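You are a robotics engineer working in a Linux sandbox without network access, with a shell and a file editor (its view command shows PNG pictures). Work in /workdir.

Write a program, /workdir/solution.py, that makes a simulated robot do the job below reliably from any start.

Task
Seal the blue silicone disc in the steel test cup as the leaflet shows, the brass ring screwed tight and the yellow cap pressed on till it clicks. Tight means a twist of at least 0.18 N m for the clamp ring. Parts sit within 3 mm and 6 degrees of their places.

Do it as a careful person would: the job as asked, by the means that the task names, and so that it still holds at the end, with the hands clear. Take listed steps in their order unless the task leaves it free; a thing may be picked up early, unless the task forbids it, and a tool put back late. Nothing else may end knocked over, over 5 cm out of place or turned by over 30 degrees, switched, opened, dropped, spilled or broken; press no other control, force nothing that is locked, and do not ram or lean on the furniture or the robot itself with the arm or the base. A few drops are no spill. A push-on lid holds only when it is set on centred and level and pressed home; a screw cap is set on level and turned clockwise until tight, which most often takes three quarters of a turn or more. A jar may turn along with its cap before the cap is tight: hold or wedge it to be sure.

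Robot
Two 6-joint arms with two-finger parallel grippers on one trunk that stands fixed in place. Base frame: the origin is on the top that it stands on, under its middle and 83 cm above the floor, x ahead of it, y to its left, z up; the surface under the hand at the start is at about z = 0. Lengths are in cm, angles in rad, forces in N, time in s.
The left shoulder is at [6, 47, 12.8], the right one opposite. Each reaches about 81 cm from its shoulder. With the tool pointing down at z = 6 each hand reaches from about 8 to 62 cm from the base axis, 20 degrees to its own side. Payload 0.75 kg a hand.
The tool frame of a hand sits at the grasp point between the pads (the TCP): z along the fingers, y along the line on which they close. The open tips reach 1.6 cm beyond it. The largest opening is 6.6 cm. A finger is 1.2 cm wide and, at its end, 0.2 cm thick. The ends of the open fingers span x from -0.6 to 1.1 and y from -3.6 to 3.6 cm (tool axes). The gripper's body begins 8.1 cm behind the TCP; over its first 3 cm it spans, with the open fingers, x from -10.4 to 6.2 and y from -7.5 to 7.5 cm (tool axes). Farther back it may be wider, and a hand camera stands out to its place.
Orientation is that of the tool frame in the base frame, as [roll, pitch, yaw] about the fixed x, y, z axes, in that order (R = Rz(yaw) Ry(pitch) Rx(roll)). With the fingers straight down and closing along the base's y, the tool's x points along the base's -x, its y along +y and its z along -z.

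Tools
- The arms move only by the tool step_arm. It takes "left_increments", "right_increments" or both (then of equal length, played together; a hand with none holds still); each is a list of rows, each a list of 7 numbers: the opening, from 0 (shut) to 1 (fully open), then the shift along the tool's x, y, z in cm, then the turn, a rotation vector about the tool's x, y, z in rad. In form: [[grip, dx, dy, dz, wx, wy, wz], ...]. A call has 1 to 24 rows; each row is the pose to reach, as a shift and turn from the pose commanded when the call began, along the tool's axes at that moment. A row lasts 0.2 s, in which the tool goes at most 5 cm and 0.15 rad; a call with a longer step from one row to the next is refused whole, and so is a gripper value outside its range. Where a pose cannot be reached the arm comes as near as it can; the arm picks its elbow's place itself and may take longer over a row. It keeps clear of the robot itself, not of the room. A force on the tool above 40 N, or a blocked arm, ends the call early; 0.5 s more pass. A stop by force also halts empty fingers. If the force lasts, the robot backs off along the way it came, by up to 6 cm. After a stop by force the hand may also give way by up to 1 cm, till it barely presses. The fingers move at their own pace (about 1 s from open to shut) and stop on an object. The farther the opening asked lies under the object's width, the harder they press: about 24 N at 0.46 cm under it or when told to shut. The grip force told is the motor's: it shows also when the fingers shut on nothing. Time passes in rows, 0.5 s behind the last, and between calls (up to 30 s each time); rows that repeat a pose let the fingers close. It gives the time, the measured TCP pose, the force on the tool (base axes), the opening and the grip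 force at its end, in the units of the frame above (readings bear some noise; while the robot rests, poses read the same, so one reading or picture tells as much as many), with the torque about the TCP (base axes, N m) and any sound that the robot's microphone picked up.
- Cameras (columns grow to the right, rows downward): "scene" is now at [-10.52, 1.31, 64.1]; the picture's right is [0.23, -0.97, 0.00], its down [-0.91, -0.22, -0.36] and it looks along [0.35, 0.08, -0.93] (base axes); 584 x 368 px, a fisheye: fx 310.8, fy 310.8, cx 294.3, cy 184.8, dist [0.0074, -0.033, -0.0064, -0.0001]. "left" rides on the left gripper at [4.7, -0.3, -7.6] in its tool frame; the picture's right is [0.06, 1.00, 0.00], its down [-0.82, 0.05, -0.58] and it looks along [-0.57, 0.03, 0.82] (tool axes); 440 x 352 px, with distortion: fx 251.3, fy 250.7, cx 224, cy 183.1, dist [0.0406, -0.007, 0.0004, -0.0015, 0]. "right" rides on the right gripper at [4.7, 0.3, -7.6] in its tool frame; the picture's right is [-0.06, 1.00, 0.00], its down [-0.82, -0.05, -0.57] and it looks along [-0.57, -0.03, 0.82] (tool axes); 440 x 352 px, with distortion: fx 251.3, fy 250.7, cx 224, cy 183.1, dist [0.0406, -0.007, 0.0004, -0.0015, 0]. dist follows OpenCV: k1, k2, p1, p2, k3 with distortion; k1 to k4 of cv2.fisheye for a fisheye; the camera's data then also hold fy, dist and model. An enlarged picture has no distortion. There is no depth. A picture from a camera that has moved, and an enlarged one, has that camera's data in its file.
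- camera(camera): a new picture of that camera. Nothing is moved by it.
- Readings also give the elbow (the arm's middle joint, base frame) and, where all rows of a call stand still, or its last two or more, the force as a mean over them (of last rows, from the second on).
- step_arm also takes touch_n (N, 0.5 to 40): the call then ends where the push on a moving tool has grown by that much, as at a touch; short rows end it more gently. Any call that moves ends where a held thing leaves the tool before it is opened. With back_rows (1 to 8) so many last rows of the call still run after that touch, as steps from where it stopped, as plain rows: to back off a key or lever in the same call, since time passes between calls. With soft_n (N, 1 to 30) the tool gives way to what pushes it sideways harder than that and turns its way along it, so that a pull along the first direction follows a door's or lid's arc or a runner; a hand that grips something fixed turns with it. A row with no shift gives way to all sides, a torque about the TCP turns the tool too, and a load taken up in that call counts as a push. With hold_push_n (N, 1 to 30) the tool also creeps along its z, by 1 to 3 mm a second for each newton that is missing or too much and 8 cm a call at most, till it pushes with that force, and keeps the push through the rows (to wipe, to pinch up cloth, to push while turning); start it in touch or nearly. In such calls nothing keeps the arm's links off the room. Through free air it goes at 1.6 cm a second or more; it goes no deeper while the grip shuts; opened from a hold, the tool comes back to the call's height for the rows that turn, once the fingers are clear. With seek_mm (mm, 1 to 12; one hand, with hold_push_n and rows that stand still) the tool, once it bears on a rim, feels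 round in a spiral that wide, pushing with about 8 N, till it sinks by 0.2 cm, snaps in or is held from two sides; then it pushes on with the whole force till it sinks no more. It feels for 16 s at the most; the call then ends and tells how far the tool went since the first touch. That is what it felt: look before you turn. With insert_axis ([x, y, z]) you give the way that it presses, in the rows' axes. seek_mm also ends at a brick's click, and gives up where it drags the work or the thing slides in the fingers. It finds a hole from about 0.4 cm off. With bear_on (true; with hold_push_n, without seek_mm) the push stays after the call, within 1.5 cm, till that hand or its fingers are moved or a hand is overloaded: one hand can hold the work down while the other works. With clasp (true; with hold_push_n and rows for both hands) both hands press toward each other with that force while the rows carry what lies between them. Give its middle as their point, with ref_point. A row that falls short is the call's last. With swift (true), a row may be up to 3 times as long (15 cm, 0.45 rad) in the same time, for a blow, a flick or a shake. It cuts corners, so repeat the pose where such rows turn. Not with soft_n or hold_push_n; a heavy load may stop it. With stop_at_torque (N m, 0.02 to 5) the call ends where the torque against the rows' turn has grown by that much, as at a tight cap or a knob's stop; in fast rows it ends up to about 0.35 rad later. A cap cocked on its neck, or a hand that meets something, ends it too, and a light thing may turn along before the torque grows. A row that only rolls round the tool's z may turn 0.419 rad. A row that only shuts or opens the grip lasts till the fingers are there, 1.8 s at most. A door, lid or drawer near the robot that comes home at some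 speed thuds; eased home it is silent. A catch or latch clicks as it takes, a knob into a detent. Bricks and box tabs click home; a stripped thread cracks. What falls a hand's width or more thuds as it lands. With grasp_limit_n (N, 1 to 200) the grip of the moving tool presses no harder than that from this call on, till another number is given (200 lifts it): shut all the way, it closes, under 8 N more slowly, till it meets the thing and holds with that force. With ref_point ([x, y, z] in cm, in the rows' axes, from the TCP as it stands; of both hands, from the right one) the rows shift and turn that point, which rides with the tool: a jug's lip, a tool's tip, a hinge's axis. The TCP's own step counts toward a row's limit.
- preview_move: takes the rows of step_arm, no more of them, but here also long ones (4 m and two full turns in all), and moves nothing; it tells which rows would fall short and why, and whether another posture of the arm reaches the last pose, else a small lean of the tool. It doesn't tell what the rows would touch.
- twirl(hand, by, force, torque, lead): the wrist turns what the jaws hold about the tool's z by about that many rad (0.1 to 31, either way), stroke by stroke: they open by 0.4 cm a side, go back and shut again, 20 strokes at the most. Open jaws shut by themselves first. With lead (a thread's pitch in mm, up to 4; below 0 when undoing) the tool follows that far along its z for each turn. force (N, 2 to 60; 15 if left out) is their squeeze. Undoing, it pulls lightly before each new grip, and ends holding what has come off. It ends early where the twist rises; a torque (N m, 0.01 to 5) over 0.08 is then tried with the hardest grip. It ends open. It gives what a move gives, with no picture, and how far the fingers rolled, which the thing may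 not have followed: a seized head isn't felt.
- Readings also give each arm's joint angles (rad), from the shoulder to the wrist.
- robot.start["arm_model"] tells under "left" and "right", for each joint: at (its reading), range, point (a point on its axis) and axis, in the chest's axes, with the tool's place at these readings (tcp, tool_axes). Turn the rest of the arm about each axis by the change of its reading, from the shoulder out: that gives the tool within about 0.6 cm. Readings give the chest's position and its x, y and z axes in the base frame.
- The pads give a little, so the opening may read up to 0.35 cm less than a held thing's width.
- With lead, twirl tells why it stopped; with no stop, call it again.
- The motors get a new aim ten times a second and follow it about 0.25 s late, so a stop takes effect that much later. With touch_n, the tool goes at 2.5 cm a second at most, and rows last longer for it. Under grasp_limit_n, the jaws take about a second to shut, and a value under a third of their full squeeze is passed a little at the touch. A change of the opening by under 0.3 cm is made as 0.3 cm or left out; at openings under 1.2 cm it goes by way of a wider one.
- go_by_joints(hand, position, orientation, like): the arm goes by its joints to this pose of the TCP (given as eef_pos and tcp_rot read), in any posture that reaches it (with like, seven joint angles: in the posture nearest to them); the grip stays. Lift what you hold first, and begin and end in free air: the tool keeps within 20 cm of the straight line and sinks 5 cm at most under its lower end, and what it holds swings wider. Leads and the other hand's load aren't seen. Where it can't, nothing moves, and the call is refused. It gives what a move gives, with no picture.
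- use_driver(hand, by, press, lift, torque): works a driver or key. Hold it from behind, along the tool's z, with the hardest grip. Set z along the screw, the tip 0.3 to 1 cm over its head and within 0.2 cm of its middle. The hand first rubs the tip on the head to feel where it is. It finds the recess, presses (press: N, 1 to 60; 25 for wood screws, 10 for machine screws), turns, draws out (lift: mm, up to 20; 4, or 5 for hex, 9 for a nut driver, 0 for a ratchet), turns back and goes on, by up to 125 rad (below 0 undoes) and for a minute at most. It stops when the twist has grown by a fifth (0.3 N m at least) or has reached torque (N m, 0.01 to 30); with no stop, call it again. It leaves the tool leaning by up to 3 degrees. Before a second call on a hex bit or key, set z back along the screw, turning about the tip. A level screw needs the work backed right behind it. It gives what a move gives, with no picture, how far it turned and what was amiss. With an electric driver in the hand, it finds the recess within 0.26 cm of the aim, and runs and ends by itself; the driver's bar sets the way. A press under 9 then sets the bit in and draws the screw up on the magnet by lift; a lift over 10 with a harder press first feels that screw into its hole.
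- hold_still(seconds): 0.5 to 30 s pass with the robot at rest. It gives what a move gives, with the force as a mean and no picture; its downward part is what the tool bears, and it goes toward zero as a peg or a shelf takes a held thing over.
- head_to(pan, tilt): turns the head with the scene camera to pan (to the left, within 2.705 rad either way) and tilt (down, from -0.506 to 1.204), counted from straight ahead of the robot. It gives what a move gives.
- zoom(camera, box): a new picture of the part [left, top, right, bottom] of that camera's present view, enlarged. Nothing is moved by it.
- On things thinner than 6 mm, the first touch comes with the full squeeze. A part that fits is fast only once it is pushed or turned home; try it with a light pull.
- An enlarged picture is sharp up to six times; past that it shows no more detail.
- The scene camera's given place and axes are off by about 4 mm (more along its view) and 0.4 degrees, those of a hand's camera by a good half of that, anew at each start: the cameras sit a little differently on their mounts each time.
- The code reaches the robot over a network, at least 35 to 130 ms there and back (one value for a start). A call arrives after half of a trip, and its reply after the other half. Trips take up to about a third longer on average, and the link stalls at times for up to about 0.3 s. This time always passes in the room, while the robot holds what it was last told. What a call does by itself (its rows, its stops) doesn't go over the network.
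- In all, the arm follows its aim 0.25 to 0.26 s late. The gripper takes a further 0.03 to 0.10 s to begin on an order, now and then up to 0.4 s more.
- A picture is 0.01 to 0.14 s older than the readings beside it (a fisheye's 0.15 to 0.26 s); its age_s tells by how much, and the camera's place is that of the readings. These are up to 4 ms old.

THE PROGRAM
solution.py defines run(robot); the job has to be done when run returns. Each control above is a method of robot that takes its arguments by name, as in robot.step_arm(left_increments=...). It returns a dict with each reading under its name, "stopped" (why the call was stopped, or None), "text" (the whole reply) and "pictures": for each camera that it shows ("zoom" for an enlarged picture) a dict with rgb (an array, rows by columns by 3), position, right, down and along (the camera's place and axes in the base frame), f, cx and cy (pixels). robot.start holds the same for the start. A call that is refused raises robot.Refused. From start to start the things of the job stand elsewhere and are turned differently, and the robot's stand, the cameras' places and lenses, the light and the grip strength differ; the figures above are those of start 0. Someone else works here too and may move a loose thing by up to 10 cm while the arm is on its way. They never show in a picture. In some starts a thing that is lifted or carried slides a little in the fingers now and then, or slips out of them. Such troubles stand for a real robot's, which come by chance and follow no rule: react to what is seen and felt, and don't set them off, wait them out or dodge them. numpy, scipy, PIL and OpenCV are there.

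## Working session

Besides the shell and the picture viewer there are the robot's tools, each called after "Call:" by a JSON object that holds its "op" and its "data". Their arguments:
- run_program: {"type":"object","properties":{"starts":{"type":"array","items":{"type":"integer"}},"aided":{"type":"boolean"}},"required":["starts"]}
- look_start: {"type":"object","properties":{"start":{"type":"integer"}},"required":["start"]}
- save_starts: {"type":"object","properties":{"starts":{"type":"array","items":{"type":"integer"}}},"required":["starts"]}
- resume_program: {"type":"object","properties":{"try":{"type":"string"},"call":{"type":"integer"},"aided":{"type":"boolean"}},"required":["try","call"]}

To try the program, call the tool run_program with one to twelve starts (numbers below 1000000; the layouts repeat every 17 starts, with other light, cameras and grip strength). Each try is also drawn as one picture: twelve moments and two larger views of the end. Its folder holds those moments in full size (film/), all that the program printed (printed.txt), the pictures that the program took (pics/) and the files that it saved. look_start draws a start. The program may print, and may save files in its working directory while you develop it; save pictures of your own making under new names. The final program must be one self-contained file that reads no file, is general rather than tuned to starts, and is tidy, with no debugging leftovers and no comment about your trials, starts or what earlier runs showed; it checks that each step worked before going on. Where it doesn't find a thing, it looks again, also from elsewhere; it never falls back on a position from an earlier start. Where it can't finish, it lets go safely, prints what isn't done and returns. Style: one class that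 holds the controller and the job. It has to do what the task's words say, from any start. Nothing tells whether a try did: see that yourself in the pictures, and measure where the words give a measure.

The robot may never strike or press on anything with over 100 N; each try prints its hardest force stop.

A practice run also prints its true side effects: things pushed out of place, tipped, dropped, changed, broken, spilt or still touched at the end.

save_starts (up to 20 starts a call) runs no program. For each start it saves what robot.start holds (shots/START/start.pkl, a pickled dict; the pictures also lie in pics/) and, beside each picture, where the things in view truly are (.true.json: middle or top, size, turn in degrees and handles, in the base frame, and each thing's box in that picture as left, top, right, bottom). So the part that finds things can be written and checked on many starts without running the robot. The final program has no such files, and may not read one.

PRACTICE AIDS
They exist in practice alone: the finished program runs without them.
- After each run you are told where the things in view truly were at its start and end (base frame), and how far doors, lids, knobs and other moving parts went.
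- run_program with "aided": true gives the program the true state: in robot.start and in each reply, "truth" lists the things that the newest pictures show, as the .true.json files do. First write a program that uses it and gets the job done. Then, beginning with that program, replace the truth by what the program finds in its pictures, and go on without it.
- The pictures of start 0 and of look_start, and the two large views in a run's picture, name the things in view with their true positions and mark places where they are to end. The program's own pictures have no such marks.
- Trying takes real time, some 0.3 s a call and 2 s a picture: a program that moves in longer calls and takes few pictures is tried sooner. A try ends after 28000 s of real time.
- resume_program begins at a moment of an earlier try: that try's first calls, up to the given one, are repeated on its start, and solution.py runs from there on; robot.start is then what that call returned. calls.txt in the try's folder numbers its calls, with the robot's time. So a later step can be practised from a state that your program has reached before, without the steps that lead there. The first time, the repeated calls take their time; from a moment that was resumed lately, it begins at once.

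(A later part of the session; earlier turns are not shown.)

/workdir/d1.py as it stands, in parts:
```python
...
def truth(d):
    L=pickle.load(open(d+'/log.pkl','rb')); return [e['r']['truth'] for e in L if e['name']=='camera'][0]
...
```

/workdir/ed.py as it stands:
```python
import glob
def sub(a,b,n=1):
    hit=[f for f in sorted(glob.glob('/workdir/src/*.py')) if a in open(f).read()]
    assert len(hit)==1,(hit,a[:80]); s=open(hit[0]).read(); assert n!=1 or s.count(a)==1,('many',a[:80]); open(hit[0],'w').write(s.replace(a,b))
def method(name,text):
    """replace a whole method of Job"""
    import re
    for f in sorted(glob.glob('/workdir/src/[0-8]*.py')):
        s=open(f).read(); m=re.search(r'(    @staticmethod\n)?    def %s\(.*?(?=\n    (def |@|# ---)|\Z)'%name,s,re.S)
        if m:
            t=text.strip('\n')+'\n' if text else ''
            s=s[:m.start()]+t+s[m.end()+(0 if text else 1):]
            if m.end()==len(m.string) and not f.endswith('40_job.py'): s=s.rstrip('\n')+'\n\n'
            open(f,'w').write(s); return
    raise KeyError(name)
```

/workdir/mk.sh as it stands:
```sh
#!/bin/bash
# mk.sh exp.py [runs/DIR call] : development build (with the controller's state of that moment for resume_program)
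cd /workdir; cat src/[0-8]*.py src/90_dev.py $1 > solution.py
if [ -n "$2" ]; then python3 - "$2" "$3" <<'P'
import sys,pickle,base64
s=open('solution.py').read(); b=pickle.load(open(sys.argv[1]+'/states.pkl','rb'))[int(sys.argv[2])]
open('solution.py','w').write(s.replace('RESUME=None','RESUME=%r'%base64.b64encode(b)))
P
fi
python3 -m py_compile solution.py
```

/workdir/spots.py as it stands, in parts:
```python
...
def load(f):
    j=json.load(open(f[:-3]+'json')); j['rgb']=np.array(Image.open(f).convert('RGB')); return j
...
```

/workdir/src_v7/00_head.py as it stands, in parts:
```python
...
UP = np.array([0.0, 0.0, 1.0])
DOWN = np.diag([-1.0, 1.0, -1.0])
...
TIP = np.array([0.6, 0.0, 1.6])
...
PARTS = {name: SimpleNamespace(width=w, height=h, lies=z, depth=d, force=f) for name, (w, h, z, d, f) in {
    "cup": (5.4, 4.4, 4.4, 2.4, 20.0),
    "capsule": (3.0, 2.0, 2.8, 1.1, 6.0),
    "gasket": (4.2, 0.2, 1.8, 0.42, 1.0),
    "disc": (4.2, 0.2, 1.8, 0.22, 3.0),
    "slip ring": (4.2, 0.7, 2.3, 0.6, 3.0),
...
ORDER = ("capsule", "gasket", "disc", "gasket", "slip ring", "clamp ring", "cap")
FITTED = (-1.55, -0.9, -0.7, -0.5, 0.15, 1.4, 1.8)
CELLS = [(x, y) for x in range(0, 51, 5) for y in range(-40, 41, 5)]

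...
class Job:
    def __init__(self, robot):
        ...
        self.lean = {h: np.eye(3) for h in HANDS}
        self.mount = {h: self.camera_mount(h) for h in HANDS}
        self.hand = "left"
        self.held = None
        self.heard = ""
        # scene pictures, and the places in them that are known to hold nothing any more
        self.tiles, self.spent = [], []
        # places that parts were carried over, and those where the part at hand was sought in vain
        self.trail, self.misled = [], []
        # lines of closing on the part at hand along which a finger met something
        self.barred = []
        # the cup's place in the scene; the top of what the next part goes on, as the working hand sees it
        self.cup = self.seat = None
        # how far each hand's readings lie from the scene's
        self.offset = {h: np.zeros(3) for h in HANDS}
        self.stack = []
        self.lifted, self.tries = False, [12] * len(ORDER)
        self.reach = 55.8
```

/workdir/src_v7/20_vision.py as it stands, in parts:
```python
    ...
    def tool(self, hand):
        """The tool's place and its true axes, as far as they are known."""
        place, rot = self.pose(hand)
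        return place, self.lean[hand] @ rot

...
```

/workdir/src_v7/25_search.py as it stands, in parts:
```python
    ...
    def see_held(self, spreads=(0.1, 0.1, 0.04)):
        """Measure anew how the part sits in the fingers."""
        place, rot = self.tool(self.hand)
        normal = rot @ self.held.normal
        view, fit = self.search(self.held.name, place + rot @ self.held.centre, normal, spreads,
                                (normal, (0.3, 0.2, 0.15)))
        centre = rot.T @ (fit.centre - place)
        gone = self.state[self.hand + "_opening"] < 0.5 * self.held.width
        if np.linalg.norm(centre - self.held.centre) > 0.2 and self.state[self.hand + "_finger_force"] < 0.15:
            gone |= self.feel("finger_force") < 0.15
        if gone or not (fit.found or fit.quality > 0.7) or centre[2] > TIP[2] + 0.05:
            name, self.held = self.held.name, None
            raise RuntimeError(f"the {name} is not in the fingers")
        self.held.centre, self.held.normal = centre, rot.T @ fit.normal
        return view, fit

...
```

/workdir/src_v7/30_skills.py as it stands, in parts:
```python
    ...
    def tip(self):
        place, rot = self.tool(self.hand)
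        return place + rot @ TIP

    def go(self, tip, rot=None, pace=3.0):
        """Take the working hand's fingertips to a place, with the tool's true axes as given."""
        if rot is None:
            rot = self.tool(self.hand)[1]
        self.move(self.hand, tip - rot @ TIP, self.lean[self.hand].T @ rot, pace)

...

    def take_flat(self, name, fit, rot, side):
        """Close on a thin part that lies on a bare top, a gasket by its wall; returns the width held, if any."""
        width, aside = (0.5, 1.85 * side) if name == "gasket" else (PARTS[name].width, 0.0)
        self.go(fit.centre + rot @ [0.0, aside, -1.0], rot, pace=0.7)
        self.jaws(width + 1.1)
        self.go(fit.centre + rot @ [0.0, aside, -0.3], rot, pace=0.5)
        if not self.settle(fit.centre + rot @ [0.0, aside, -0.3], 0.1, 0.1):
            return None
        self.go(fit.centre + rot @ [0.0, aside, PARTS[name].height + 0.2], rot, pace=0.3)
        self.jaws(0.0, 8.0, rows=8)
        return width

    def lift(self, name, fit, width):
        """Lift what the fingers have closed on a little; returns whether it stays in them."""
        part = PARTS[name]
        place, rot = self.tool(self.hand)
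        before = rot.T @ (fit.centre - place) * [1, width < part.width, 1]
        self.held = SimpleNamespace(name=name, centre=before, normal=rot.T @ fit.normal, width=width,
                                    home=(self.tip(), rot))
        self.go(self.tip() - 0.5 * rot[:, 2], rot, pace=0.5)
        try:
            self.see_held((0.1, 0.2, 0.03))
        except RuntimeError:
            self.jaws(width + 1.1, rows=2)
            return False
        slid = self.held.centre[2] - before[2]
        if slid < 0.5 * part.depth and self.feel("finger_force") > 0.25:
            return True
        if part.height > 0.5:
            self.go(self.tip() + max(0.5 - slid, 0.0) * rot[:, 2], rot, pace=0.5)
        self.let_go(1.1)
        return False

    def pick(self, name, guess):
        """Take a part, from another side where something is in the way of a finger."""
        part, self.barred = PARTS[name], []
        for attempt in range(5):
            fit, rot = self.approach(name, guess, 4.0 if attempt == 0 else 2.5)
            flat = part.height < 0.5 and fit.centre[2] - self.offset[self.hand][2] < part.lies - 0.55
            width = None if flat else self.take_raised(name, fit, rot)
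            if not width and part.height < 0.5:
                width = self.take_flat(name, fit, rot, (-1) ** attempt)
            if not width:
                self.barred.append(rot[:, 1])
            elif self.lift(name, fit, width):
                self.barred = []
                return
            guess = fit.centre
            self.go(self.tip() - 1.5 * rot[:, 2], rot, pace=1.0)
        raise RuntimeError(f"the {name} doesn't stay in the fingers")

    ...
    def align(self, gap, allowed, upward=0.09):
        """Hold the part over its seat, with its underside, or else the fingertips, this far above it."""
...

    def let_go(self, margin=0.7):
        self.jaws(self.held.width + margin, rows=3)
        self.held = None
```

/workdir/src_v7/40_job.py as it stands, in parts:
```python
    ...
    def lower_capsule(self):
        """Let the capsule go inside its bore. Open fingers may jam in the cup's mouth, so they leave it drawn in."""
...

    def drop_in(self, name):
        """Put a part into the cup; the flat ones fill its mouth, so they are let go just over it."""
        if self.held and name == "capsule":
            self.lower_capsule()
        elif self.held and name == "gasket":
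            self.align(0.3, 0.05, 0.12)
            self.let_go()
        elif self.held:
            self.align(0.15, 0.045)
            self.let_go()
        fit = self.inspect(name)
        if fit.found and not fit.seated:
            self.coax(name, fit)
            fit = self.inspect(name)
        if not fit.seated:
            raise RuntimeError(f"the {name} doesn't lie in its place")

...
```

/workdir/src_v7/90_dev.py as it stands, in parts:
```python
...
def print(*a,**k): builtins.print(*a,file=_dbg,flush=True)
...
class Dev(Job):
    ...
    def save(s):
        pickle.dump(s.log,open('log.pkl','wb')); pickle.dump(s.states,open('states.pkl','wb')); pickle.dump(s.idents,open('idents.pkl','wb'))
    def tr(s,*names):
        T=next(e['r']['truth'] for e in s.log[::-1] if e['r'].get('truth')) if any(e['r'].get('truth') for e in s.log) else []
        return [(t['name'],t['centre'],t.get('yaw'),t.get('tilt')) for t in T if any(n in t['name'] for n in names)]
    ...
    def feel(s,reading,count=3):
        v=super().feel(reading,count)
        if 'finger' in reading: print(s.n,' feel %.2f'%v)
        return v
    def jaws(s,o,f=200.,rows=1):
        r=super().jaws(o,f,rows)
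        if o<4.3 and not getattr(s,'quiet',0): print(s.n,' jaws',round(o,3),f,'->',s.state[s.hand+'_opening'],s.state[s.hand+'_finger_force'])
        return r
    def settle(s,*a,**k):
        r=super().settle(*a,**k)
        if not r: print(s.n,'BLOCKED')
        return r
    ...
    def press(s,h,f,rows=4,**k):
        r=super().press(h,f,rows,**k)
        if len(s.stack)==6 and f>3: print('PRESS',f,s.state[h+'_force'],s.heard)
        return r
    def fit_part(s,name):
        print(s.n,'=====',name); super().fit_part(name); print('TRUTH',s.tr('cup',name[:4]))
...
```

```bash
cd /workdir
python3 - <<'E'
from ed import *
sub('''CELLS = [''','''# The opening at which the fingers fill a gasket's hole.
FILLING = 2.58
CELLS = [''')
sub('''        self.stack = []
''','''        # the bare place that the capsule left on its board
        self.bare = None
        self.stack = []
''')
sub('''        gone = self.state[self.hand + "_opening"] < 0.5 * self.held.width
        if np.linalg.norm(centre - self.held.centre) > 0.2 and self.state[self.hand + "_finger_force"] < 0.15:
            gone |= self.feel("finger_force") < 0.15
''','''        opening = self.state[self.hand + "_opening"]
        gone = opening < 0.5 * self.held.width
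        if self.held.inside:
            gone = opening > FILLING + 0.3
        elif np.linalg.norm(centre - self.held.centre) > 0.2 and self.state[self.hand + "_finger_force"] < 0.15:
            gone |= self.feel("finger_force") < 0.15
''')
method('take_flat','''
    def take_flat(self, name, fit, rot):
        """Take a thin part that lies on a bare top, a gasket by its hole; returns the width that is held, if any."""
        part, inside = PARTS[name], name == "gasket"
        ready = FILLING - 0.9 if inside else part.width + 1.1
        self.jaws(ready)
        self.go(fit.centre - 0.3 * rot[:, 2], rot, pace=0.5)
        if not self.settle(fit.centre - 0.3 * rot[:, 2], 0.1, 0.1):
            return None
        self.go(fit.centre + (part.height + 0.15) * rot[:, 2], rot, pace=0.3)
        if not inside:
            self.jaws(0.0, 8.0, rows=8)
            return part.width
        if abs(self.jaws(FILLING + 0.6, rows=5) - FILLING) < 0.25:
            return FILLING
        self.jaws(ready, rows=3)
        return None
''')
method('lift','''
    def lift(self, name, fit, width):
        """Lift what the fingers have taken a little; returns whether it stays in them."""
        part = PARTS[name]
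        inside = width < part.width
        place, rot = self.tool(self.hand)
        before = rot.T @ (fit.centre - place) * [1, 0, 1]
        if inside:
            before = TIP - part.height * UP
        self.held = SimpleNamespace(name=name, centre=before, normal=rot.T @ fit.normal, width=width, inside=inside,
                                    home=(self.tip(), rot))
        self.go(self.tip() - 0.5 * rot[:, 2], rot, pace=0.5)
        try:
            self.see_held((0.1, 0.2, 0.03))
        except RuntimeError:
            self.jaws(width + (-1.1 if inside else 1.1), rows=2)
            return False
        slid = self.held.centre[2] - before[2]
        if inside or slid < 0.5 * part.depth and self.feel("finger_force") > 0.25:
            return True
        if part.height > 0.5:
            self.go(self.tip() + max(0.5 - slid, 0.0) * rot[:, 2], rot, pace=0.5)
        self.let_go(1.1)
        return False
''')
sub('self.take_flat(name, fit, rot, (-1) ** attempt)','self.take_flat(name, fit, rot)')
method('let_go','''
    def let_go(self, margin=0.7):
        self.jaws(self.held.width + (-margin if self.held.inside else margin), rows=3)
        self.held = None
''')
sub('''        self.misled = []
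        self.lifted = True
''','''        if name == "capsule" and self.bare is None:
            self.bare = self.held.home[0] - self.offset[self.hand] - (PARTS[name].height - PARTS[name].depth) * UP
        if name == "gasket" and not self.held.inside:
            self.regrip()
        self.misled = []
        self.lifted = True

    def regrip(self):
        """Lay a gasket on the bare board and take it by its hole, which its pedestal had filled."""
        if self.bare is None or np.linalg.norm(self.bare - self.tip()) > 15.0:
            return
        bare, self.bare = self.bare, None
        spot = bare + self.offset[self.hand]
        self.go(self.tip() + 0.8 * UP, pace=0.8)
        self.go(np.r_[spot[:2], self.tip()[2]], pace=1.5)
        self.go(spot + 0.1 * UP, pace=0.6)
        self.let_go()
        self.pick("gasket", spot + PARTS["gasket"].height * UP)
        self.bare = bare
''')
sub('''    def drop_in(self, name):
        """Put a part into the cup; the flat ones fill its mouth, so they are let go just over it."""
        if self.held and name == "capsule":
            self.lower_capsule()
        elif self.held and name == "gasket":
            self.align(0.3, 0.05, 0.12)
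            self.let_go()
        elif self.held:
            self.align(0.15, 0.045)
            self.let_go()
''','''    def lower_gasket(self):
        """Take a gasket down into the cup by its hole, till it all but lies on what is under it."""
        self.align(0.25, 0.05, 0.12)
        self.go(np.r_[self.tip()[:2], self.seat[2] + FITTED[len(self.stack)] - 0.05], pace=0.3)
        self.let_go()
        self.go(np.r_[self.tip()[:2], self.seat[2] + 1.0], pace=0.6)

    def drop_in(self, name):
        """Put a part into the cup; a flat one that is held by its edge fills the mouth and is let go just over it."""
        if self.held and name == "capsule":
            self.lower_capsule()
        elif self.held and self.held.inside:
            self.lower_gasket()
        elif self.held:
            self.align(0.3 if name == "gasket" else 0.15, 0.045)
            self.let_go()
''')
E
cat > x11.py <<'E'
class Four(Dev):
    def let_go(s,margin=.7):
        if s.held.name=='gasket': print('RELEASE',s.held.inside,s.state[s.hand+'_opening'],s.state[s.hand+'_force'],[(b,d) for a,b,c,d in s.tr('gasket','cup') if np.hypot(*(np.array(b)-s.tip())[:2])<3])
        super().let_go(margin)
    def take_flat(s,name,fit,rot):
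        r=super().take_flat(name,fit,rot); print('FLAT',r,'z %.2f'%(fit.centre[2]-s.offset[s.hand][2]),'tip',rot.T@(s.tip()-fit.centre),s.state[s.hand+'_force']); return r
    def take_raised(s,name,fit,rot):
        r=super().take_raised(name,fit,rot)
        if name=='gasket': print('RAISED',r,'z %.2f'%(fit.centre[2]-s.offset[s.hand][2]))
        return r
def run(robot):
    j=Four(robot)
    try:
        while len(j.stack)<4: j.fit_part(ORDER[len(j.stack)])
    finally: j.save()
E
./mk.sh x11.py && echo ok
```

```text
ok
```

Call:
{"op": "run_program", "data": {"starts": [144,130,132,147], "aided": true}}

```text
start 144: the program ran to its end; ended at 340 s after 228 calls; force stops 0; side effects: none; picture: runs/088_start144/film.png
truly, at the start (base frame, cm): test cup middle [21.3, 4.2, 2.2], turned -59.0 degrees; desiccant capsule middle [28.5, 26.5, 1.8], turned -82.0 degrees; flat gasket middle [21.1, 25.4, 1.7], turned -82.0 degrees; silicone disc middle [22.2, 17.5, 1.7], turned -82.0 degrees; flat gasket middle [29.7, 18.6, 1.7], turned -82.0 degrees; slip ring middle [18.6, -16.2, 2.0], turned -113.0 degrees; clamp ring middle [40.5, -21.3, 1.2], turned 25.0 degrees; dust cap middle [25.9, -7.1, 0.6], turned 59.0 degrees; parts board middle [24.6, 21.9, 0.9], turned -82.0 degrees; table sign middle [54.0, 28.0, 5.5], turned -174.0 degrees; parts board middle [19.9, -21.1, 0.9], turned -113.0 degrees; leaflet middle [72.1, -3.0, 13.3], turned -97.0 degrees; wiring chart middle [65.0, 42.7, 17.6], turned 180.0 degrees; sealed pad case middle [32.2, -42.5, 1.6], turned -86.0 degrees; rubber strip middle [35.0, 60.0, 1.9], turned 180.0 degrees; parts board middle [27.0, -42.5, 0.4], turned -90.0 degrees
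truly, at the end (base frame, cm): test cup middle [21.3, 4.2, 2.2], turned -59.0 degrees; desiccant capsule middle [21.2, 4.1, 2.0], turned -81.0 degrees; flat gasket middle [21.3, 4.2, 3.8], turned -80.0 degrees; silicone disc middle [21.3, 4.2, 3.6], turned -80.0 degrees; flat gasket middle [21.3, 4.2, 3.4], turned -85.0 degrees; slip ring middle [18.6, -16.2, 2.0], turned -113.0 degrees; clamp ring middle [40.5, -21.3, 1.2], turned 25.0 degrees; dust cap middle [25.9, -7.1, 0.6], turned 59.0 degrees; parts board middle [24.7, 22.3, 0.9], turned -81.0 degrees; sealed button tin middle [23.5, -42.5, 1.7], turned -97.0 degrees; parts board middle [27.0, -42.5, 0.4], turned -90.0 degrees; sealed pad case middle [32.2, -42.5, 1.6], turned -86.0 degrees; parts board middle [19.9, -21.1, 0.9], turned -113.0 degrees; sixth island drawer middle [8.2, -16.0, -17.1], slid to 0.0 (shut 0.0, open 36.0); table sign middle [54.0, 28.0, 5.5], turned -174.0 degrees
truly, parts that move: sixth island drawer slides from 0 (shut) to 360 (open) mm: 0 at the start, 0 to 0 on the way, 0 at the end

start 130: the program ran to its end; ended at 361 s after 242 calls; force stops 0; side effects: none; picture: runs/088_start130/film.png
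truly, at the start (base frame, cm): test cup middle [9.7, 1.7, 2.2], turned 92.0 degrees; desiccant capsule middle [30.8, 11.6, 1.8], turned -109.0 degrees; flat gasket middle [23.7, 14.0, 1.7], turned -109.0 degrees; silicone disc middle [21.1, 6.5, 1.7], turned -109.0 degrees; flat gasket middle [28.2, 4.0, 1.7], turned -109.0 degrees; slip ring middle [21.9, -15.9, 2.0], turned -81.0 degrees; clamp ring middle [36.4, -24.4, 1.6], turned -46.0 degrees; dust cap middle [24.8, -27.2, 1.4], turned -176.0 degrees; parts board middle [25.2, 9.3, 0.9], turned -109.0 degrees; parts board middle [25.4, -19.4, 0.9], turned -81.0 degrees; table sign middle [54.0, 28.0, 5.5], turned -174.0 degrees; sealed pad case middle [32.2, -42.5, 1.6], turned -86.0 degrees; sealed button tin middle [23.5, -42.5, 1.7], turned -97.0 degrees; parts board middle [27.0, -42.5, 0.4], turned -90.0 degrees; leaflet middle [69.3, -10.8, 13.3], turned -107.0 degrees
truly, at the end (base frame, cm): test cup middle [18.4, -4.2, 2.2], turned 122.0 degrees; desiccant capsule middle [18.5, -4.2, 2.0], turned -102.0 degrees; flat gasket middle [18.5, -4.2, 3.8], turned -113.0 degrees; silicone disc middle [18.5, -4.2, 3.6], turned -109.0 degrees; flat gasket middle [18.5, -4.3, 3.4], turned -101.0 degrees; slip ring middle [21.9, -15.9, 2.0], turned -81.0 degrees; clamp ring middle [36.4, -24.4, 1.6], turned -46.0 degrees; dust cap middle [24.8, -27.2, 1.4], turned -176.0 degrees; parts board middle [25.3, 9.3, 0.9], turned -109.0 degrees; parts board middle [25.4, -19.4, 0.9], turned -81.0 degrees; sealed button tin middle [23.5, -42.5, 1.7], turned -97.0 degrees; parts board middle [27.0, -42.5, 0.4], turned -90.0 degrees; sealed pad case middle [32.2, -42.5, 1.6], turned -86.0 degrees; sixth island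 drawer middle [8.2, -16.0, -17.1], slid to 0.0 (shut 0.0, open 36.0)
truly, parts that move: sixth island drawer slides from 0 (shut) to 360 (open) mm: 0 at the start, 0 to 0 on the way, 0 at the end

start 132: the program ran to its end; ended at 308 s after 198 calls; force stops 0; side effects: none; picture: runs/088_start132/film.png
truly, at the start (base frame, cm): test cup middle [20.8, 0.0, 2.2], turned 59.0 degrees; desiccant capsule middle [31.0, 20.4, 1.8], turned -94.0 degrees; flat gasket middle [23.5, 21.0, 1.7], turned -94.0 degrees; silicone disc middle [23.0, 13.0, 1.7], turned -94.0 degrees; flat gasket middle [30.4, 12.4, 1.7], turned -94.0 degrees; slip ring middle [23.5, -14.0, 2.0], turned -95.0 degrees; clamp ring middle [28.9, -32.0, 1.2], turned -61.0 degrees; dust cap middle [9.1, -29.7, 0.6], turned -138.0 degrees; parts board middle [26.1, -18.3, 0.9], turned -95.0 degrees; parts board middle [26.2, 16.7, 0.9], turned -94.0 degrees; table sign middle [54.0, 28.0, 5.5], turned -174.0 degrees; sealed pad case middle [32.2, -42.5, 1.6], turned -86.0 degrees; sealed button tin middle [23.5, -42.5, 1.7], turned -97.0 degrees; parts board middle [27.0, -42.5, 0.4], turned -90.0 degrees; leaflet middle [70.4, -8.0, 13.3], turned -103.0 degrees; wiring chart middle [65.0, 42.7, 17.6], turned 180.0 degrees
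truly, at the end (base frame, cm): test cup middle [20.7, 0.1, 2.2], turned 60.0 degrees; desiccant capsule middle [20.7, 0.0, 2.0], turned -95.0 degrees; flat gasket middle [20.7, 0.0, 3.8], turned -92.0 degrees; silicone disc middle [20.8, 0.1, 3.6], turned -94.0 degrees; flat gasket middle [20.8, 0.1, 3.4], turned -90.0 degrees; slip ring middle [23.5, -14.0, 2.0], turned -95.0 degrees; clamp ring middle [28.9, -32.0, 1.2], turned -61.0 degrees; dust cap middle [9.1, -29.7, 0.6], turned -138.0 degrees; parts board middle [26.3, 16.9, 0.9], turned -93.0 degrees; parts board middle [26.1, -18.3, 0.9], turned -95.0 degrees; sealed button tin middle [23.5, -42.5, 1.7], turned -97.0 degrees; parts board middle [27.0, -42.5, 0.4], turned -90.0 degrees; sealed pad case middle [32.2, -42.5, 1.6], turned -86.0 degrees; sixth island drawer middle [8.2, -16.0, -17.1], slid to 0.0 (shut 0.0, open 36.0); table sign middle [54.0, 28.0, 5.5], turned -174.0 degrees
truly, parts that move: sixth island drawer slides from 0 (shut) to 360 (open) mm: 0 at the start, 0 to 0 on the way, 0 at the end

start 147: the program ran to its end; ended at 501 s after 378 calls; force stops 0; side effects: none; picture: runs/088_start147/film.png
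truly, at the start (base frame, cm): test cup middle [9.7, 1.7, 2.2], turned 92.0 degrees; desiccant capsule middle [30.8, 11.6, 1.8], turned -109.0 degrees; flat gasket middle [23.7, 14.0, 1.7], turned -109.0 degrees; silicone disc middle [21.1, 6.5, 1.7], turned -109.0 degrees; flat gasket middle [28.2, 4.0, 1.7], turned -109.0 degrees; slip ring middle [21.9, -15.9, 2.0], turned -81.0 degrees; clamp ring middle [36.4, -24.4, 1.6], turned -46.0 degrees; dust cap middle [24.8, -27.2, 1.4], turned -176.0 degrees; parts board middle [25.2, 9.3, 0.9], turned -109.0 degrees; parts board middle [25.4, -19.4, 0.9], turned -81.0 degrees; table sign middle [54.0, 28.0, 5.5], turned -174.0 degrees; sealed pad case middle [32.2, -42.5, 1.6], turned -86.0 degrees; sealed button tin middle [23.5, -42.5, 1.7], turned -97.0 degrees; parts board middle [27.0, -42.5, 0.4], turned -90.0 degrees; leaflet middle [69.3, -10.8, 13.3], turned -107.0 degrees
truly, at the end (base frame, cm): test cup middle [24.0, -5.6, 2.2], turned 119.0 degrees; desiccant capsule middle [24.0, -5.7, 2.0], turned -106.0 degrees; flat gasket middle [24.0, -5.6, 3.8], turned -111.0 degrees; silicone disc middle [24.0, -5.6, 3.6], turned -108.0 degrees; flat gasket middle [24.0, -5.5, 3.4], turned -113.0 degrees; slip ring middle [21.9, -15.9, 2.0], turned -81.0 degrees; clamp ring middle [36.4, -24.4, 1.6], turned -46.0 degrees; dust cap middle [24.8, -27.2, 1.4], turned -176.0 degrees; parts board middle [25.4, -19.4, 0.9], turned -81.0 degrees; parts board middle [25.3, 9.5, 0.9], turned -109.0 degrees; sealed button tin middle [23.5, -42.5, 1.7], turned -97.0 degrees; parts board middle [27.0, -42.5, 0.4], turned -90.0 degrees; sealed pad case middle [32.2, -42.5, 1.6], turned -86.0 degrees; sixth island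 drawer middle [8.2, -16.0, -17.1], slid to 0.0 (shut 0.0, open 36.0); leaflet middle [69.3, -10.8, 13.3], turned -107.0 degrees; table sign middle [54.0, 28.0, 5.5], turned -174.0 degrees
truly, parts that move: sixth island drawer slides from 0 (shut) to 360 (open) mm: 0 at the start, 0 to 0 on the way, 0 at the end
```

```bash
cd /workdir; for d in runs/088_*; do echo "== $d"; grep -E "=====|RELEASE|FLAT|RAISED|SETBACK|BLOCKED|INSPECT False|STOPPED" $d/dbg.txt | cut -c1-170 | sed -n '2,40p'; done
```

```text
== runs/088_start130
71 ===== gasket
RAISED 4.2 z 1.78
RELEASE False 4.17 [0.2, -1.5, -1.0] [([30.8, 11.5, 0.9], 0)]
FLAT 2.58 z 1.01 tip [-0.11 -0.09  0.01] [-0.7, 0.6, 1.0]
RELEASE True 2.57 [1.4, -4.1, 7.8] [([18.4, -4.2, 2.3], 1), ([18.5, -4.4, 4.4], 1)]
126 ===== disc
169 ===== gasket
RAISED 4.2 z 1.82
RELEASE False 4.18 [-0.1, -0.4, 0.4] [([30.9, 11.6, 1.3], 0)]
FLAT 2.58 z 1.01 tip [-0.02 -0.04  0.07] [-3.6, 4.8, 0.4]
RELEASE True 2.62 [0.7, -5.5, 1.7] [([18.4, -4.2, 2.2], 0), ([18.5, -4.3, 4.3], 2), ([18.5, -4.3, 3.4], 0)]
== runs/088_start132
49 ===== gasket
RAISED 4.2 z 1.80
RELEASE False 4.19 [3.9, -3.3, 1.5] [([31.2, 20.3, 0.9], 1)]
FLAT 2.58 z 1.07 tip [-0.05 -0.05  0.13] [-0.3, 0.9, 0.2]
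RELEASE True 2.63 [1.1, -6.0, 0.7] [([20.8, 0.0, 2.2], 0), ([20.8, 0.1, 3.5], 0)]
108 ===== disc
139 ===== gasket
RAISED 4.2 z 1.85
RELEASE False 4.19 [-0.9, 0.5, 1.4] [([31.3, 20.1, 1.3], 0)]
FLAT 2.58 z 1.03 tip [-0.17 -0.12  0.07] [0.5, 1.2, 0.3]
RELEASE True 2.63 [0.7, -3.1, 4.2] [([20.7, 0.1, 2.2], 0), ([20.7, -0.2, 4.5], 1), ([20.8, 0.1, 3.4], 0)]
INSPECT False gasket True [ 0.02 -0.26 -0.2 ]
== runs/088_start144
51 ===== gasket
RAISED 4.2 z 1.79
RELEASE False 4.17 [2.7, -0.4, 2.1] [([28.5, 26.6, 1.3], 1)]
FLAT 2.58 z 0.98 tip [ 0.06 -0.06  0.  ] [-1.4, 1.3, 1.9]
RELEASE True 2.58 [2.4, -7.4, 1.0] [([21.3, 4.2, 2.2], 0), ([21.3, 4.1, 3.6], 2)]
112 ===== disc
142 ===== gasket
RAISED 4.2 z 1.80
RELEASE False 4.15 [3.4, -3.2, 3.9] [([28.6, 26.5, 0.9], 0)]
FLAT 2.58 z 1.00 tip [-0.05 -0.23  0.02] [-2.3, 2.7, 2.4]
RELEASE True 2.58 [-1.6, 4.8, -1.4] [([21.3, 4.2, 2.2], 0), ([21.3, 4.2, 3.9], 2), ([21.3, 4.2, 3.4], 0)]
== runs/088_start147
SETBACK the cup is not where it was seen @37
38 ===== capsule
91 ===== gasket
107 STOPPED stopped in row 2 (left hand): the held thing left the tool; the commanded pose is now the measured one
114 STOPPED stopped in row 2 (left hand): the held thing left the tool; the commanded pose is now the measured one
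RAISED 4.2 z 1.80
RELEASE False 4.19 [0.2, -0.1, -0.5] [([31.0, 11.5, 1.0], 1)]
FLAT 2.58 z 1.04 tip [-0.06 -0.2   0.1 ] [-0.4, 0.1, 0.4]
RELEASE True 2.6 [1.2, -2.0, -1.9] [([24.0, -5.6, 2.2], 0), ([24.0, -5.5, 3.6], 1)]
185 ===== disc
220 ===== gasket
238 STOPPED stopped in row 2 (left hand): the held thing left the tool; the commanded pose is now the measured one
RAISED 4.2 z 1.84
RELEASE False 4.19 [-0.6, 1.5, -1.7] [([23.6, 14.2, 2.1], 0)]
260 STOPPED stopped in row 2 (left hand): the held thing left the tool; the commanded pose is now the measured one
274 STOPPED stopped in row 2 (left hand): the held thing left the tool; the commanded pose is now the measured one
281 STOPPED stopped in row 2 (left hand): the held thing left the tool; the commanded pose is now the measured one
295 STOPPED stopped in row 2 (left hand): the held thing left the tool; the commanded pose is now the measured one
RAISED 4.2 z 1.84
RELEASE False 4.12 [3.5, -5.6, 3.3] [([30.9, 11.5, 0.9], 0)]
FLAT 2.58 z 1.03 tip [-0.07 -0.07  0.06] [0.1, -0.2, 1.8]
RELEASE True 2.6 [0.5, -2.4, 0.9] [([24.0, -5.6, 2.2], 0), ([24.0, -5.6, 4.3], 1), ([24.0, -5.5, 3.4], 0)]
```

```bash
cd /workdir; cat > desc.py <<'E'
"""desc.py RUNNO: the calls round each inside release"""
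import sys,glob,pickle,numpy as np
from scipy.spatial.transform import Rotation as R
np.set_printoptions(suppress=True,precision=2,linewidth=200)
for d in sorted(glob.glob(f'runs/{sys.argv[1]}_start*')):
    L=pickle.load(open(d+'/log.pkl','rb'))
    for i,e in enumerate(L[1:],1):
        a,b=L[i-1]['r'],e['r']
        if e['name']=='step_arm' and 'left_opening' in a and 2.4<a['left_opening']<2.8 and b['left_opening']<2.1:
            print(d[-3:],e['n'])
            for k in (i-2,i-1,i):
                r=L[k]['r']; rr=next(x['r'] for x in L[k::-1] if 'left_eef_pos' in x['r'])
                tip=np.array(rr['left_eef_pos'])+R.from_euler('xyz',rr['left_tcp_rot']).as_matrix()@[.6,0,1.6]
                T=r.get('truth') or []; cup=[t for t in T if 'cup' in t['name']]
                if not cup: continue
                g=max((t for t in T if 'gasket' in t['name'] and np.hypot(*(np.array(t['centre'])-cup[0]['centre'])[:2])<2),key=lambda t:t['centre'][2])
                print('   ',L[k]['name'][:4],'tip',tip,'cup',cup[0]['centre'],'g',g['centre'],g['tilt'],rr['left_opening'],rr['left_force'])
E
python3 desc.py 088; grep -B8 "RELEASE True" runs/088_start132/dbg.txt | cut -c1-150 | tail -9
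```

```text
130 122
    zoom tip [18.04 -4.17  4.41] cup [18.4, -4.1, 2.2] g [18.4, -4.1, 4.7] 1 2.57 [-0.8, 4.5, -0.5]
    step tip [18.12 -4.44  4.07] cup [18.4, -4.2, 2.3] g [18.5, -4.4, 4.4] 1 2.57 [1.4, -4.1, 7.8]
    step tip [18.1  -4.19  3.51] cup [18.4, -4.2, 2.2] g [18.5, -4.2, 3.4] 0 1.85 [0.7, -0.4, 0.4]
130 238
    zoom tip [18.05 -4.27  4.46] cup [18.4, -4.2, 2.2] g [18.4, -4.2, 4.8] 0 2.62 [0.5, -0.4, -1.1]
    step tip [18.17 -4.33  3.99] cup [18.4, -4.2, 2.2] g [18.5, -4.3, 4.3] 2 2.62 [0.7, -5.5, 1.7]
    step tip [18.23 -4.45  3.97] cup [18.4, -4.2, 2.2] g [18.5, -4.2, 3.8] 0 1.9 [1.3, -6.2, 0.8]
132 104
    zoom tip [20.12 -0.56  4.6 ] cup [20.8, 0.0, 2.2] g [20.8, 0.0, 4.8] 0 2.63 [0.9, -1.4, -0.4]
    step tip [20.12 -0.51  3.34] cup [20.8, 0.0, 2.2] g [20.8, 0.1, 3.5] 0 2.63 [1.1, -6.0, 0.7]
    step tip [20.14 -0.37  3.33] cup [20.8, 0.0, 2.2] g [20.8, 0.0, 3.4] 0 1.93 [1.7, -1.5, -0.3]
132 185
    zoom tip [20.07 -0.46  4.59] cup [20.7, 0.1, 2.2] g [20.7, 0.1, 4.8] 1 2.65 [-1.3, 2.6, -1.0]
    step tip [20.08 -0.76  4.28] cup [20.7, 0.1, 2.2] g [20.7, -0.2, 4.5] 1 2.63 [0.7, -3.1, 4.2]
    step tip [20.21 -0.85  4.23] cup [20.7, 0.1, 2.2] g [20.7, -0.2, 4.2] 12 1.93 [2.0, -5.2, 2.1]
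144 108
    zoom tip [21.7   4.64  4.52] cup [21.3, 4.2, 2.2] g [21.3, 4.2, 4.8] 2 2.58 [-0.1, 2.0, -0.8]
    step tip [21.7   4.53  3.28] cup [21.3, 4.2, 2.2] g [21.3, 4.1, 3.6] 2 2.58 [2.4, -7.4, 1.0]
    step tip [21.69  4.57  3.26] cup [21.3, 4.2, 2.2] g [21.3, 4.1, 3.4] 0 1.89 [1.2, -2.6, 0.7]
144 224
    zoom tip [21.68  4.65  4.5 ] cup [21.3, 4.2, 2.2] g [21.2, 4.2, 4.8] 2 2.58 [-1.2, 3.2, -0.9]
    step tip [21.7   4.68  3.58] cup [21.3, 4.2, 2.2] g [21.3, 4.2, 3.9] 2 2.58 [-1.6, 4.8, -1.4]
    step tip [21.7   4.66  3.59] cup [21.3, 4.2, 2.2] g [21.3, 4.2, 3.8] 0 1.88 [-1.3, 3.1, 0.4]
147 181
    zoom tip [23.69 -5.61  4.34] cup [24.1, -5.5, 2.2] g [24.1, -5.5, 4.6] 1 2.64 [0.5, -1.8, -0.6]
    step tip [23.65 -5.55  3.3 ] cup [24.0, -5.6, 2.2] g [24.0, -5.5, 3.6] 1 2.6 [1.2, -2.0, -1.9]
    step tip [23.74 -5.56  3.35] cup [24.0, -5.5, 2.2] g [24.0, -5.5, 3.4] 0 1.89 [2.5, -3.8, 0.1]
147 374
    zoom tip [23.66 -5.56  4.46] cup [24.0, -5.5, 2.2] g [24.0, -5.5, 4.8] 0 2.6 [0.0, 2.0, -0.8]
    step tip [23.66 -5.69  3.96] cup [24.0, -5.6, 2.2] g [24.0, -5.6, 4.3] 1 2.6 [0.5, -2.4, 0.9]
    step tip [23.67 -5.69  3.95] cup [24.0, -5.6, 2.2] g [24.0, -5.6, 3.8] 0 1.86 [0.6, -2.3, 0.0]
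169  jaws 1.68 200.0 -> 1.69 0.0
173  jaws 3.18 200.0 -> 2.65 0.0
FLAT 2.58 z 1.03 tip [-0.17 -0.12  0.07] [0.5, 1.2, 0.3]
175 262s gasket OK q0.95 s0.73 tool [-0.05  0.02 -0.08] tilt [-0.7 -0.5] at [31.2  19.63  1.28] d [ 0.05  0.02 -0.12]
180 272s gasket OK q0.80 s0.73 tool [-0.05  0.02 -0.07] tilt [-0.8 -1. ] at [20.04 -0.46  5.58] d [-0.   -0.   -0.02]
180 272s cup OK q0.93 s0.55 tool [-0.1   0.08  1.23] tilt [ 0.1 -0.2] at [20.09 -0.39  4.28] d [-0.03  0.06 -0.03]
183 275s gasket OK q0.80 s0.73 tool [-0.05  0.01 -0.09] tilt [-0.5 -1.2] at [20.11 -0.4   4.68] d [-0.01 -0.    0.02]
183 275s cup OK q0.94 s0.55 tool [-0.07  0.03  0.31] tilt [ 0.1 -0.2] at [20.13 -0.38  4.28] d [ 0.05  0.01 -0.  ]
RELEASE True 2.63 [0.7, -3.1, 4.2] [([20.7, 0.1, 2.2], 0), ([20.7, -0.2, 4.5], 1), ([20.8, 0.1, 3.4], 0)]
```

```bash
cd /workdir; python3 - <<'E'
from ed import *
method('lower_gasket','''
    def lower_gasket(self):
        """Take a gasket down into the cup by its hole, till it all but lies on what is under it."""
        self.align(0.25, 0.05, 0.12)
        goal = np.r_[self.tip()[:2], self.seat[2] + FITTED[len(self.stack)] - 0.05]
        self.go(goal, pace=0.3)
        self.settle(goal, 0.2, 0.15, tries=4)
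        self.press(self.hand, 0.0, rows=2)
        self.let_go()
        self.go(np.r_[self.tip()[:2], self.seat[2] + 1.0], pace=0.6)
''')
E
cat > x12.py <<'E'
N=30
class B(Dev):
    def T(s):
        A=s.state.get('truth') or []; cup=[t for t in A if 'cup' in t['name']][0]; c=np.array(cup['centre'])
        f=lambda n:sorted((np.r_[t['centre'],min(t['tilt'],180-t['tilt'])] for t in A if n in t['name'] and np.hypot(*(t['centre']-c)[:2])<3),key=lambda v:v[2])
        return c,f('gasket'),f('disc')
    def send(s,h,*a,**k):
        r=super().send(h,*a,**k); s.fmax=max(getattr(s,'fmax',0),r[h+'_force'][2]); return r
    def let_go(s,margin=.7):
        ins=s.held.inside
        if ins: c,g,d=s.T(); f=s.state[s.hand+'_force'][2]
        super().let_go(margin)
        if ins: c1,g1,d1=s.T(); print('REL',len(s.stack),'%.1f %.1f %d f %.1f %.1f'%(g[-1][2]-FITTED[len(s.stack)]-4.3,np.hypot(*(g[-1][:3]-c)[:2]),g[-1][3],f,s.fmax),'-> %.1f %d'%(g1[-1][2]-FITTED[len(s.stack)]-4.3,g1[-1][3]),'cup %.1f'%np.hypot(*(c1-s.c0)[:2]),[round(v[2],1) for v in g1+d1])
    def lower_gasket(s):
        s.fmax=0; s.c0=np.array(s.truth['test cup']['centre']); super().lower_gasket()
def run(robot):
    j=B(robot); j.quiet=1
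    try:
        while len(j.stack)<4: j.fit_part(ORDER[len(j.stack)])
        for k in range(N):
            j.log=j.log[-1:]; j.states={}; j.idents=[]
            j.stack.pop(); fit=SimpleNamespace(centre=j.seat+FITTED[3]*UP,normal=UP)
            for _ in range(3):
                j.jaws(1.7); j.go(j.seat+.5*UP,DOWN,pace=1); w=j.take_flat('gasket',fit,DOWN)
                if w: break
            else: builtins.print('no grip'); break
            j.held=SimpleNamespace(name='gasket',centre=TIP-.2*UP,normal=-UP,width=w,inside=True,home=(j.tip(),DOWN)); j.lifted=True
            j.go(j.seat+1.5*UP,DOWN,pace=.6); j.go(j.seat+np.r_[np.random.uniform(-2,2,2),2],DOWN)
            while len(j.stack)<4: j.fit_part('gasket')
    except (RuntimeError,IndexError) as e: builtins.print('END',e)
    finally: j.save()
E
./mk.sh x12.py && echo ok
```

```text
ok
```

Call:
{"op": "run_program", "data": {"starts": [144,130,132,138], "aided": true}}

```text
start 144: the program ran to its end; ended at 1876 s after 1193 calls; force stops 0; side effects: none; picture: runs/089_start144/film.png
truly, at the start (base frame, cm): test cup middle [21.3, 4.2, 2.2], turned -59.0 degrees; desiccant capsule middle [28.5, 26.5, 1.8], turned -82.0 degrees; flat gasket middle [21.1, 25.4, 1.7], turned -82.0 degrees; silicone disc middle [22.2, 17.5, 1.7], turned -82.0 degrees; flat gasket middle [29.7, 18.6, 1.7], turned -82.0 degrees; slip ring middle [18.6, -16.2, 2.0], turned -113.0 degrees; clamp ring middle [40.5, -21.3, 1.2], turned 25.0 degrees; dust cap middle [25.9, -7.1, 0.6], turned 59.0 degrees; parts board middle [24.6, 21.9, 0.9], turned -82.0 degrees; table sign middle [54.0, 28.0, 5.5], turned -174.0 degrees; parts board middle [19.9, -21.1, 0.9], turned -113.0 degrees;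 leaflet middle [72.1, -3.0, 13.3], turned -97.0 degrees; wiring chart middle [65.0, 42.7, 17.6], turned 180.0 degrees; sealed pad case middle [32.2, -42.5, 1.6], turned -86.0 degrees; rubber strip middle [35.0, 60.0, 1.9], turned 180.0 degrees; parts board middle [27.0, -42.5, 0.4], turned -90.0 degrees
truly, at the end (base frame, cm): test cup middle [18.8, -1.1, 2.2], turned -45.0 degrees; desiccant capsule middle [18.8, -1.0, 2.0], turned -66.0 degrees; silicone disc middle [18.8, -1.0, 3.6], turned -67.0 degrees; flat gasket middle [18.8, -1.0, 3.8], turned -67.0 degrees; slip ring middle [18.6, -16.2, 2.0], turned -113.0 degrees; clamp ring middle [40.5, -21.3, 1.2], turned 25.0 degrees; dust cap middle [25.9, -7.1, 0.6], turned 59.0 degrees; parts board middle [19.9, -21.1, 0.9], turned -113.0 degrees; sealed button tin middle [23.5, -42.5, 1.7], turned -97.0 degrees; parts board middle [27.0, -42.5, 0.4], turned -90.0 degrees; parts board middle [25.2, 22.9, 0.9], turned -78.0 degrees; sealed pad case middle [32.2, -42.5, 1.6], turned -86.0 degrees

start 130: the program ran to its end; ended at 1948 s after 1255 calls; force stops 0; side effects: none; picture: runs/089_start130/film.png
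truly, at the start (base frame, cm): test cup middle [9.7, 1.7, 2.2], turned 92.0 degrees; desiccant capsule middle [30.8, 11.6, 1.8], turned -109.0 degrees; flat gasket middle [23.7, 14.0, 1.7], turned -109.0 degrees; silicone disc middle [21.1, 6.5, 1.7], turned -109.0 degrees; flat gasket middle [28.2, 4.0, 1.7], turned -109.0 degrees; slip ring middle [21.9, -15.9, 2.0], turned -81.0 degrees; clamp ring middle [36.4, -24.4, 1.6], turned -46.0 degrees; dust cap middle [24.8, -27.2, 1.4], turned -176.0 degrees; parts board middle [25.2, 9.3, 0.9], turned -109.0 degrees; parts board middle [25.4, -19.4, 0.9], turned -81.0 degrees; table sign middle [54.0, 28.0, 5.5], turned -174.0 degrees; sealed pad case middle [32.2, -42.5, 1.6], turned -86.0 degrees; sealed button tin middle [23.5, -42.5, 1.7], turned -97.0 degrees; parts board middle [27.0, -42.5, 0.4], turned -90.0 degrees; leaflet middle [69.3, -10.8, 13.3], turned -107.0 degrees
truly, at the end (base frame, cm): test cup middle [19.2, -4.3, 2.2], turned 130.0 degrees; desiccant capsule middle [19.1, -4.2, 2.0], turned -95.0 degrees; flat gasket middle [19.2, -4.4, 3.8], turned -114.0 degrees; silicone disc middle [19.2, -4.3, 3.6], turned -102.0 degrees; flat gasket middle [19.2, -4.3, 3.4], turned -103.0 degrees; slip ring middle [21.9, -15.9, 2.0], turned -81.0 degrees; clamp ring middle [36.4, -24.4, 1.6], turned -46.0 degrees; dust cap middle [24.8, -27.2, 1.4], turned -176.0 degrees; parts board middle [25.3, 9.5, 0.9], turned -109.0 degrees; parts board middle [25.4, -19.4, 0.9], turned -81.0 degrees; sealed button tin middle [23.5, -42.5, 1.7], turned -97.0 degrees; parts board middle [27.0, -42.5, 0.4], turned -90.0 degrees; sealed pad case middle [32.2, -42.5, 1.6], turned -86.0 degrees; sixth island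 drawer middle [8.2, -16.0, -17.1], slid to 0.0 (shut 0.0, open 36.0)
truly, parts that move: sixth island drawer slides from 0 (shut) to 360 (open) mm: 0 at the start, 0 to 0 on the way, 0 at the end

start 132: the program ran to its end; ended at 1811 s after 1153 calls; force stops 0; side effects: none; picture: runs/089_start132/film.png
truly, at the start (base frame, cm): test cup middle [20.8, 0.0, 2.2], turned 59.0 degrees; desiccant capsule middle [31.0, 20.4, 1.8], turned -94.0 degrees; flat gasket middle [23.5, 21.0, 1.7], turned -94.0 degrees; silicone disc middle [23.0, 13.0, 1.7], turned -94.0 degrees; flat gasket middle [30.4, 12.4, 1.7], turned -94.0 degrees; slip ring middle [23.5, -14.0, 2.0], turned -95.0 degrees; clamp ring middle [28.9, -32.0, 1.2], turned -61.0 degrees; dust cap middle [9.1, -29.7, 0.6], turned -138.0 degrees; parts board middle [26.1, -18.3, 0.9], turned -95.0 degrees; parts board middle [26.2, 16.7, 0.9], turned -94.0 degrees; table sign middle [54.0, 28.0, 5.5], turned -174.0 degrees; sealed pad case middle [32.2, -42.5, 1.6], turned -86.0 degrees; sealed button tin middle [23.5, -42.5, 1.7], turned -97.0 degrees; parts board middle [27.0, -42.5, 0.4], turned -90.0 degrees; leaflet middle [70.4, -8.0, 13.3], turned -103.0 degrees; wiring chart middle [65.0, 42.7, 17.6], turned 180.0 degrees
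truly, at the end (base frame, cm): test cup middle [21.1, -1.1, 2.2], turned 66.0 degrees; desiccant capsule middle [21.0, -1.0, 2.0], turned -90.0 degrees; flat gasket middle [21.0, -1.0, 3.8], turned -92.0 degrees; silicone disc middle [21.1, -1.1, 3.6], turned -86.0 degrees; flat gasket middle [21.1, -1.0, 3.4], turned -88.0 degrees; slip ring middle [23.5, -14.0, 2.0], turned -95.0 degrees; clamp ring middle [28.9, -32.0, 1.2], turned -61.0 degrees; dust cap middle [9.1, -29.7, 0.6], turned -138.0 degrees; parts board middle [26.1, -18.3, 0.9], turned -95.0 degrees; parts board middle [26.3, 17.1, 0.9], turned -93.0 degrees; sealed button tin middle [23.5, -42.5, 1.7], turned -97.0 degrees; parts board middle [27.0, -42.5, 0.4], turned -90.0 degrees; sealed pad case middle [32.2, -42.5, 1.6], turned -86.0 degrees; sixth island drawer middle [8.2, -16.0, -17.1], slid to 0.0 (shut 0.0, open 36.0); table sign middle [54.0, 28.0, 5.5], turned -174.0 degrees
truly, parts that move: sixth island drawer slides from 0 (shut) to 360 (open) mm: 0 at the start, 0 to 0 on the way, 0 at the end

start 138: the program ran to its end; ended at 1829 s after 1186 calls; force stops 0; side effects: none; picture: runs/089_start138/film.png
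truly, at the start (base frame, cm): test cup middle [22.3, -0.8, 2.2], turned -104.0 degrees; desiccant capsule middle [31.2, 24.9, 1.8], turned -103.0 degrees; flat gasket middle [23.9, 26.6, 1.7], turned -103.0 degrees; silicone disc middle [22.1, 18.8, 1.7], turned -103.0 degrees; flat gasket middle [29.4, 17.1, 1.7], turned -103.0 degrees; slip ring middle [20.5, -16.6, 2.0], turned -98.0 degrees; clamp ring middle [27.7, -30.7, 1.8], turned 91.0 degrees; dust cap middle [8.0, -9.7, 0.6], turned -115.0 degrees; parts board middle [25.9, 22.0, 0.9], turned -103.0 degrees; parts board middle [22.9, -21.0, 0.9], turned -98.0 degrees; table sign middle [54.0, 28.0, 5.5], turned -174.0 degrees; sealed pad case middle [32.2, -42.5, 1.6], turned -86.0 degrees; sealed button tin middle [23.5, -42.5, 1.7], turned -97.0 degrees; parts board middle [27.0, -42.5, 0.4], turned -90.0 degrees; wiring chart middle [65.0, 42.7, 17.6], turned 180.0 degrees
truly, at the end (base frame, cm): test cup middle [22.4, -0.7, 2.2], turned -106.0 degrees; desiccant capsule middle [22.3, -0.5, 2.0], turned -105.0 degrees; flat gasket middle [22.3, -0.6, 3.8], turned -114.0 degrees; silicone disc middle [22.4, -0.6, 3.6], turned -106.0 degrees; flat gasket middle [22.4, -0.6, 3.4], turned -118.0 degrees; slip ring middle [20.5, -16.6, 2.0], turned -98.0 degrees; clamp ring middle [27.7, -30.7, 1.8], turned 91.0 degrees; dust cap middle [8.0, -9.7, 0.6], turned -115.0 degrees; parts board middle [22.9, -21.0, 0.9], turned -98.0 degrees; parts board middle [25.9, 21.7, 0.9], turned -104.0 degrees; sealed button tin middle [23.5, -42.5, 1.7], turned -97.0 degrees; parts board middle [27.0, -42.5, 0.4], turned -90.0 degrees; sealed pad case middle [32.2, -42.5, 1.6], turned -86.0 degrees; sixth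 island drawer middle [8.2, -16.0, -17.1], slid to 0.0 (shut 0.0, open 36.0); table sign middle [54.0, 28.0, 5.5], turned -174.0 degrees
truly, parts that move: sixth island drawer slides from 0 (shut) to 360 (open) mm: 0 at the start, 0 to 0 on the way, 0 at the end
```

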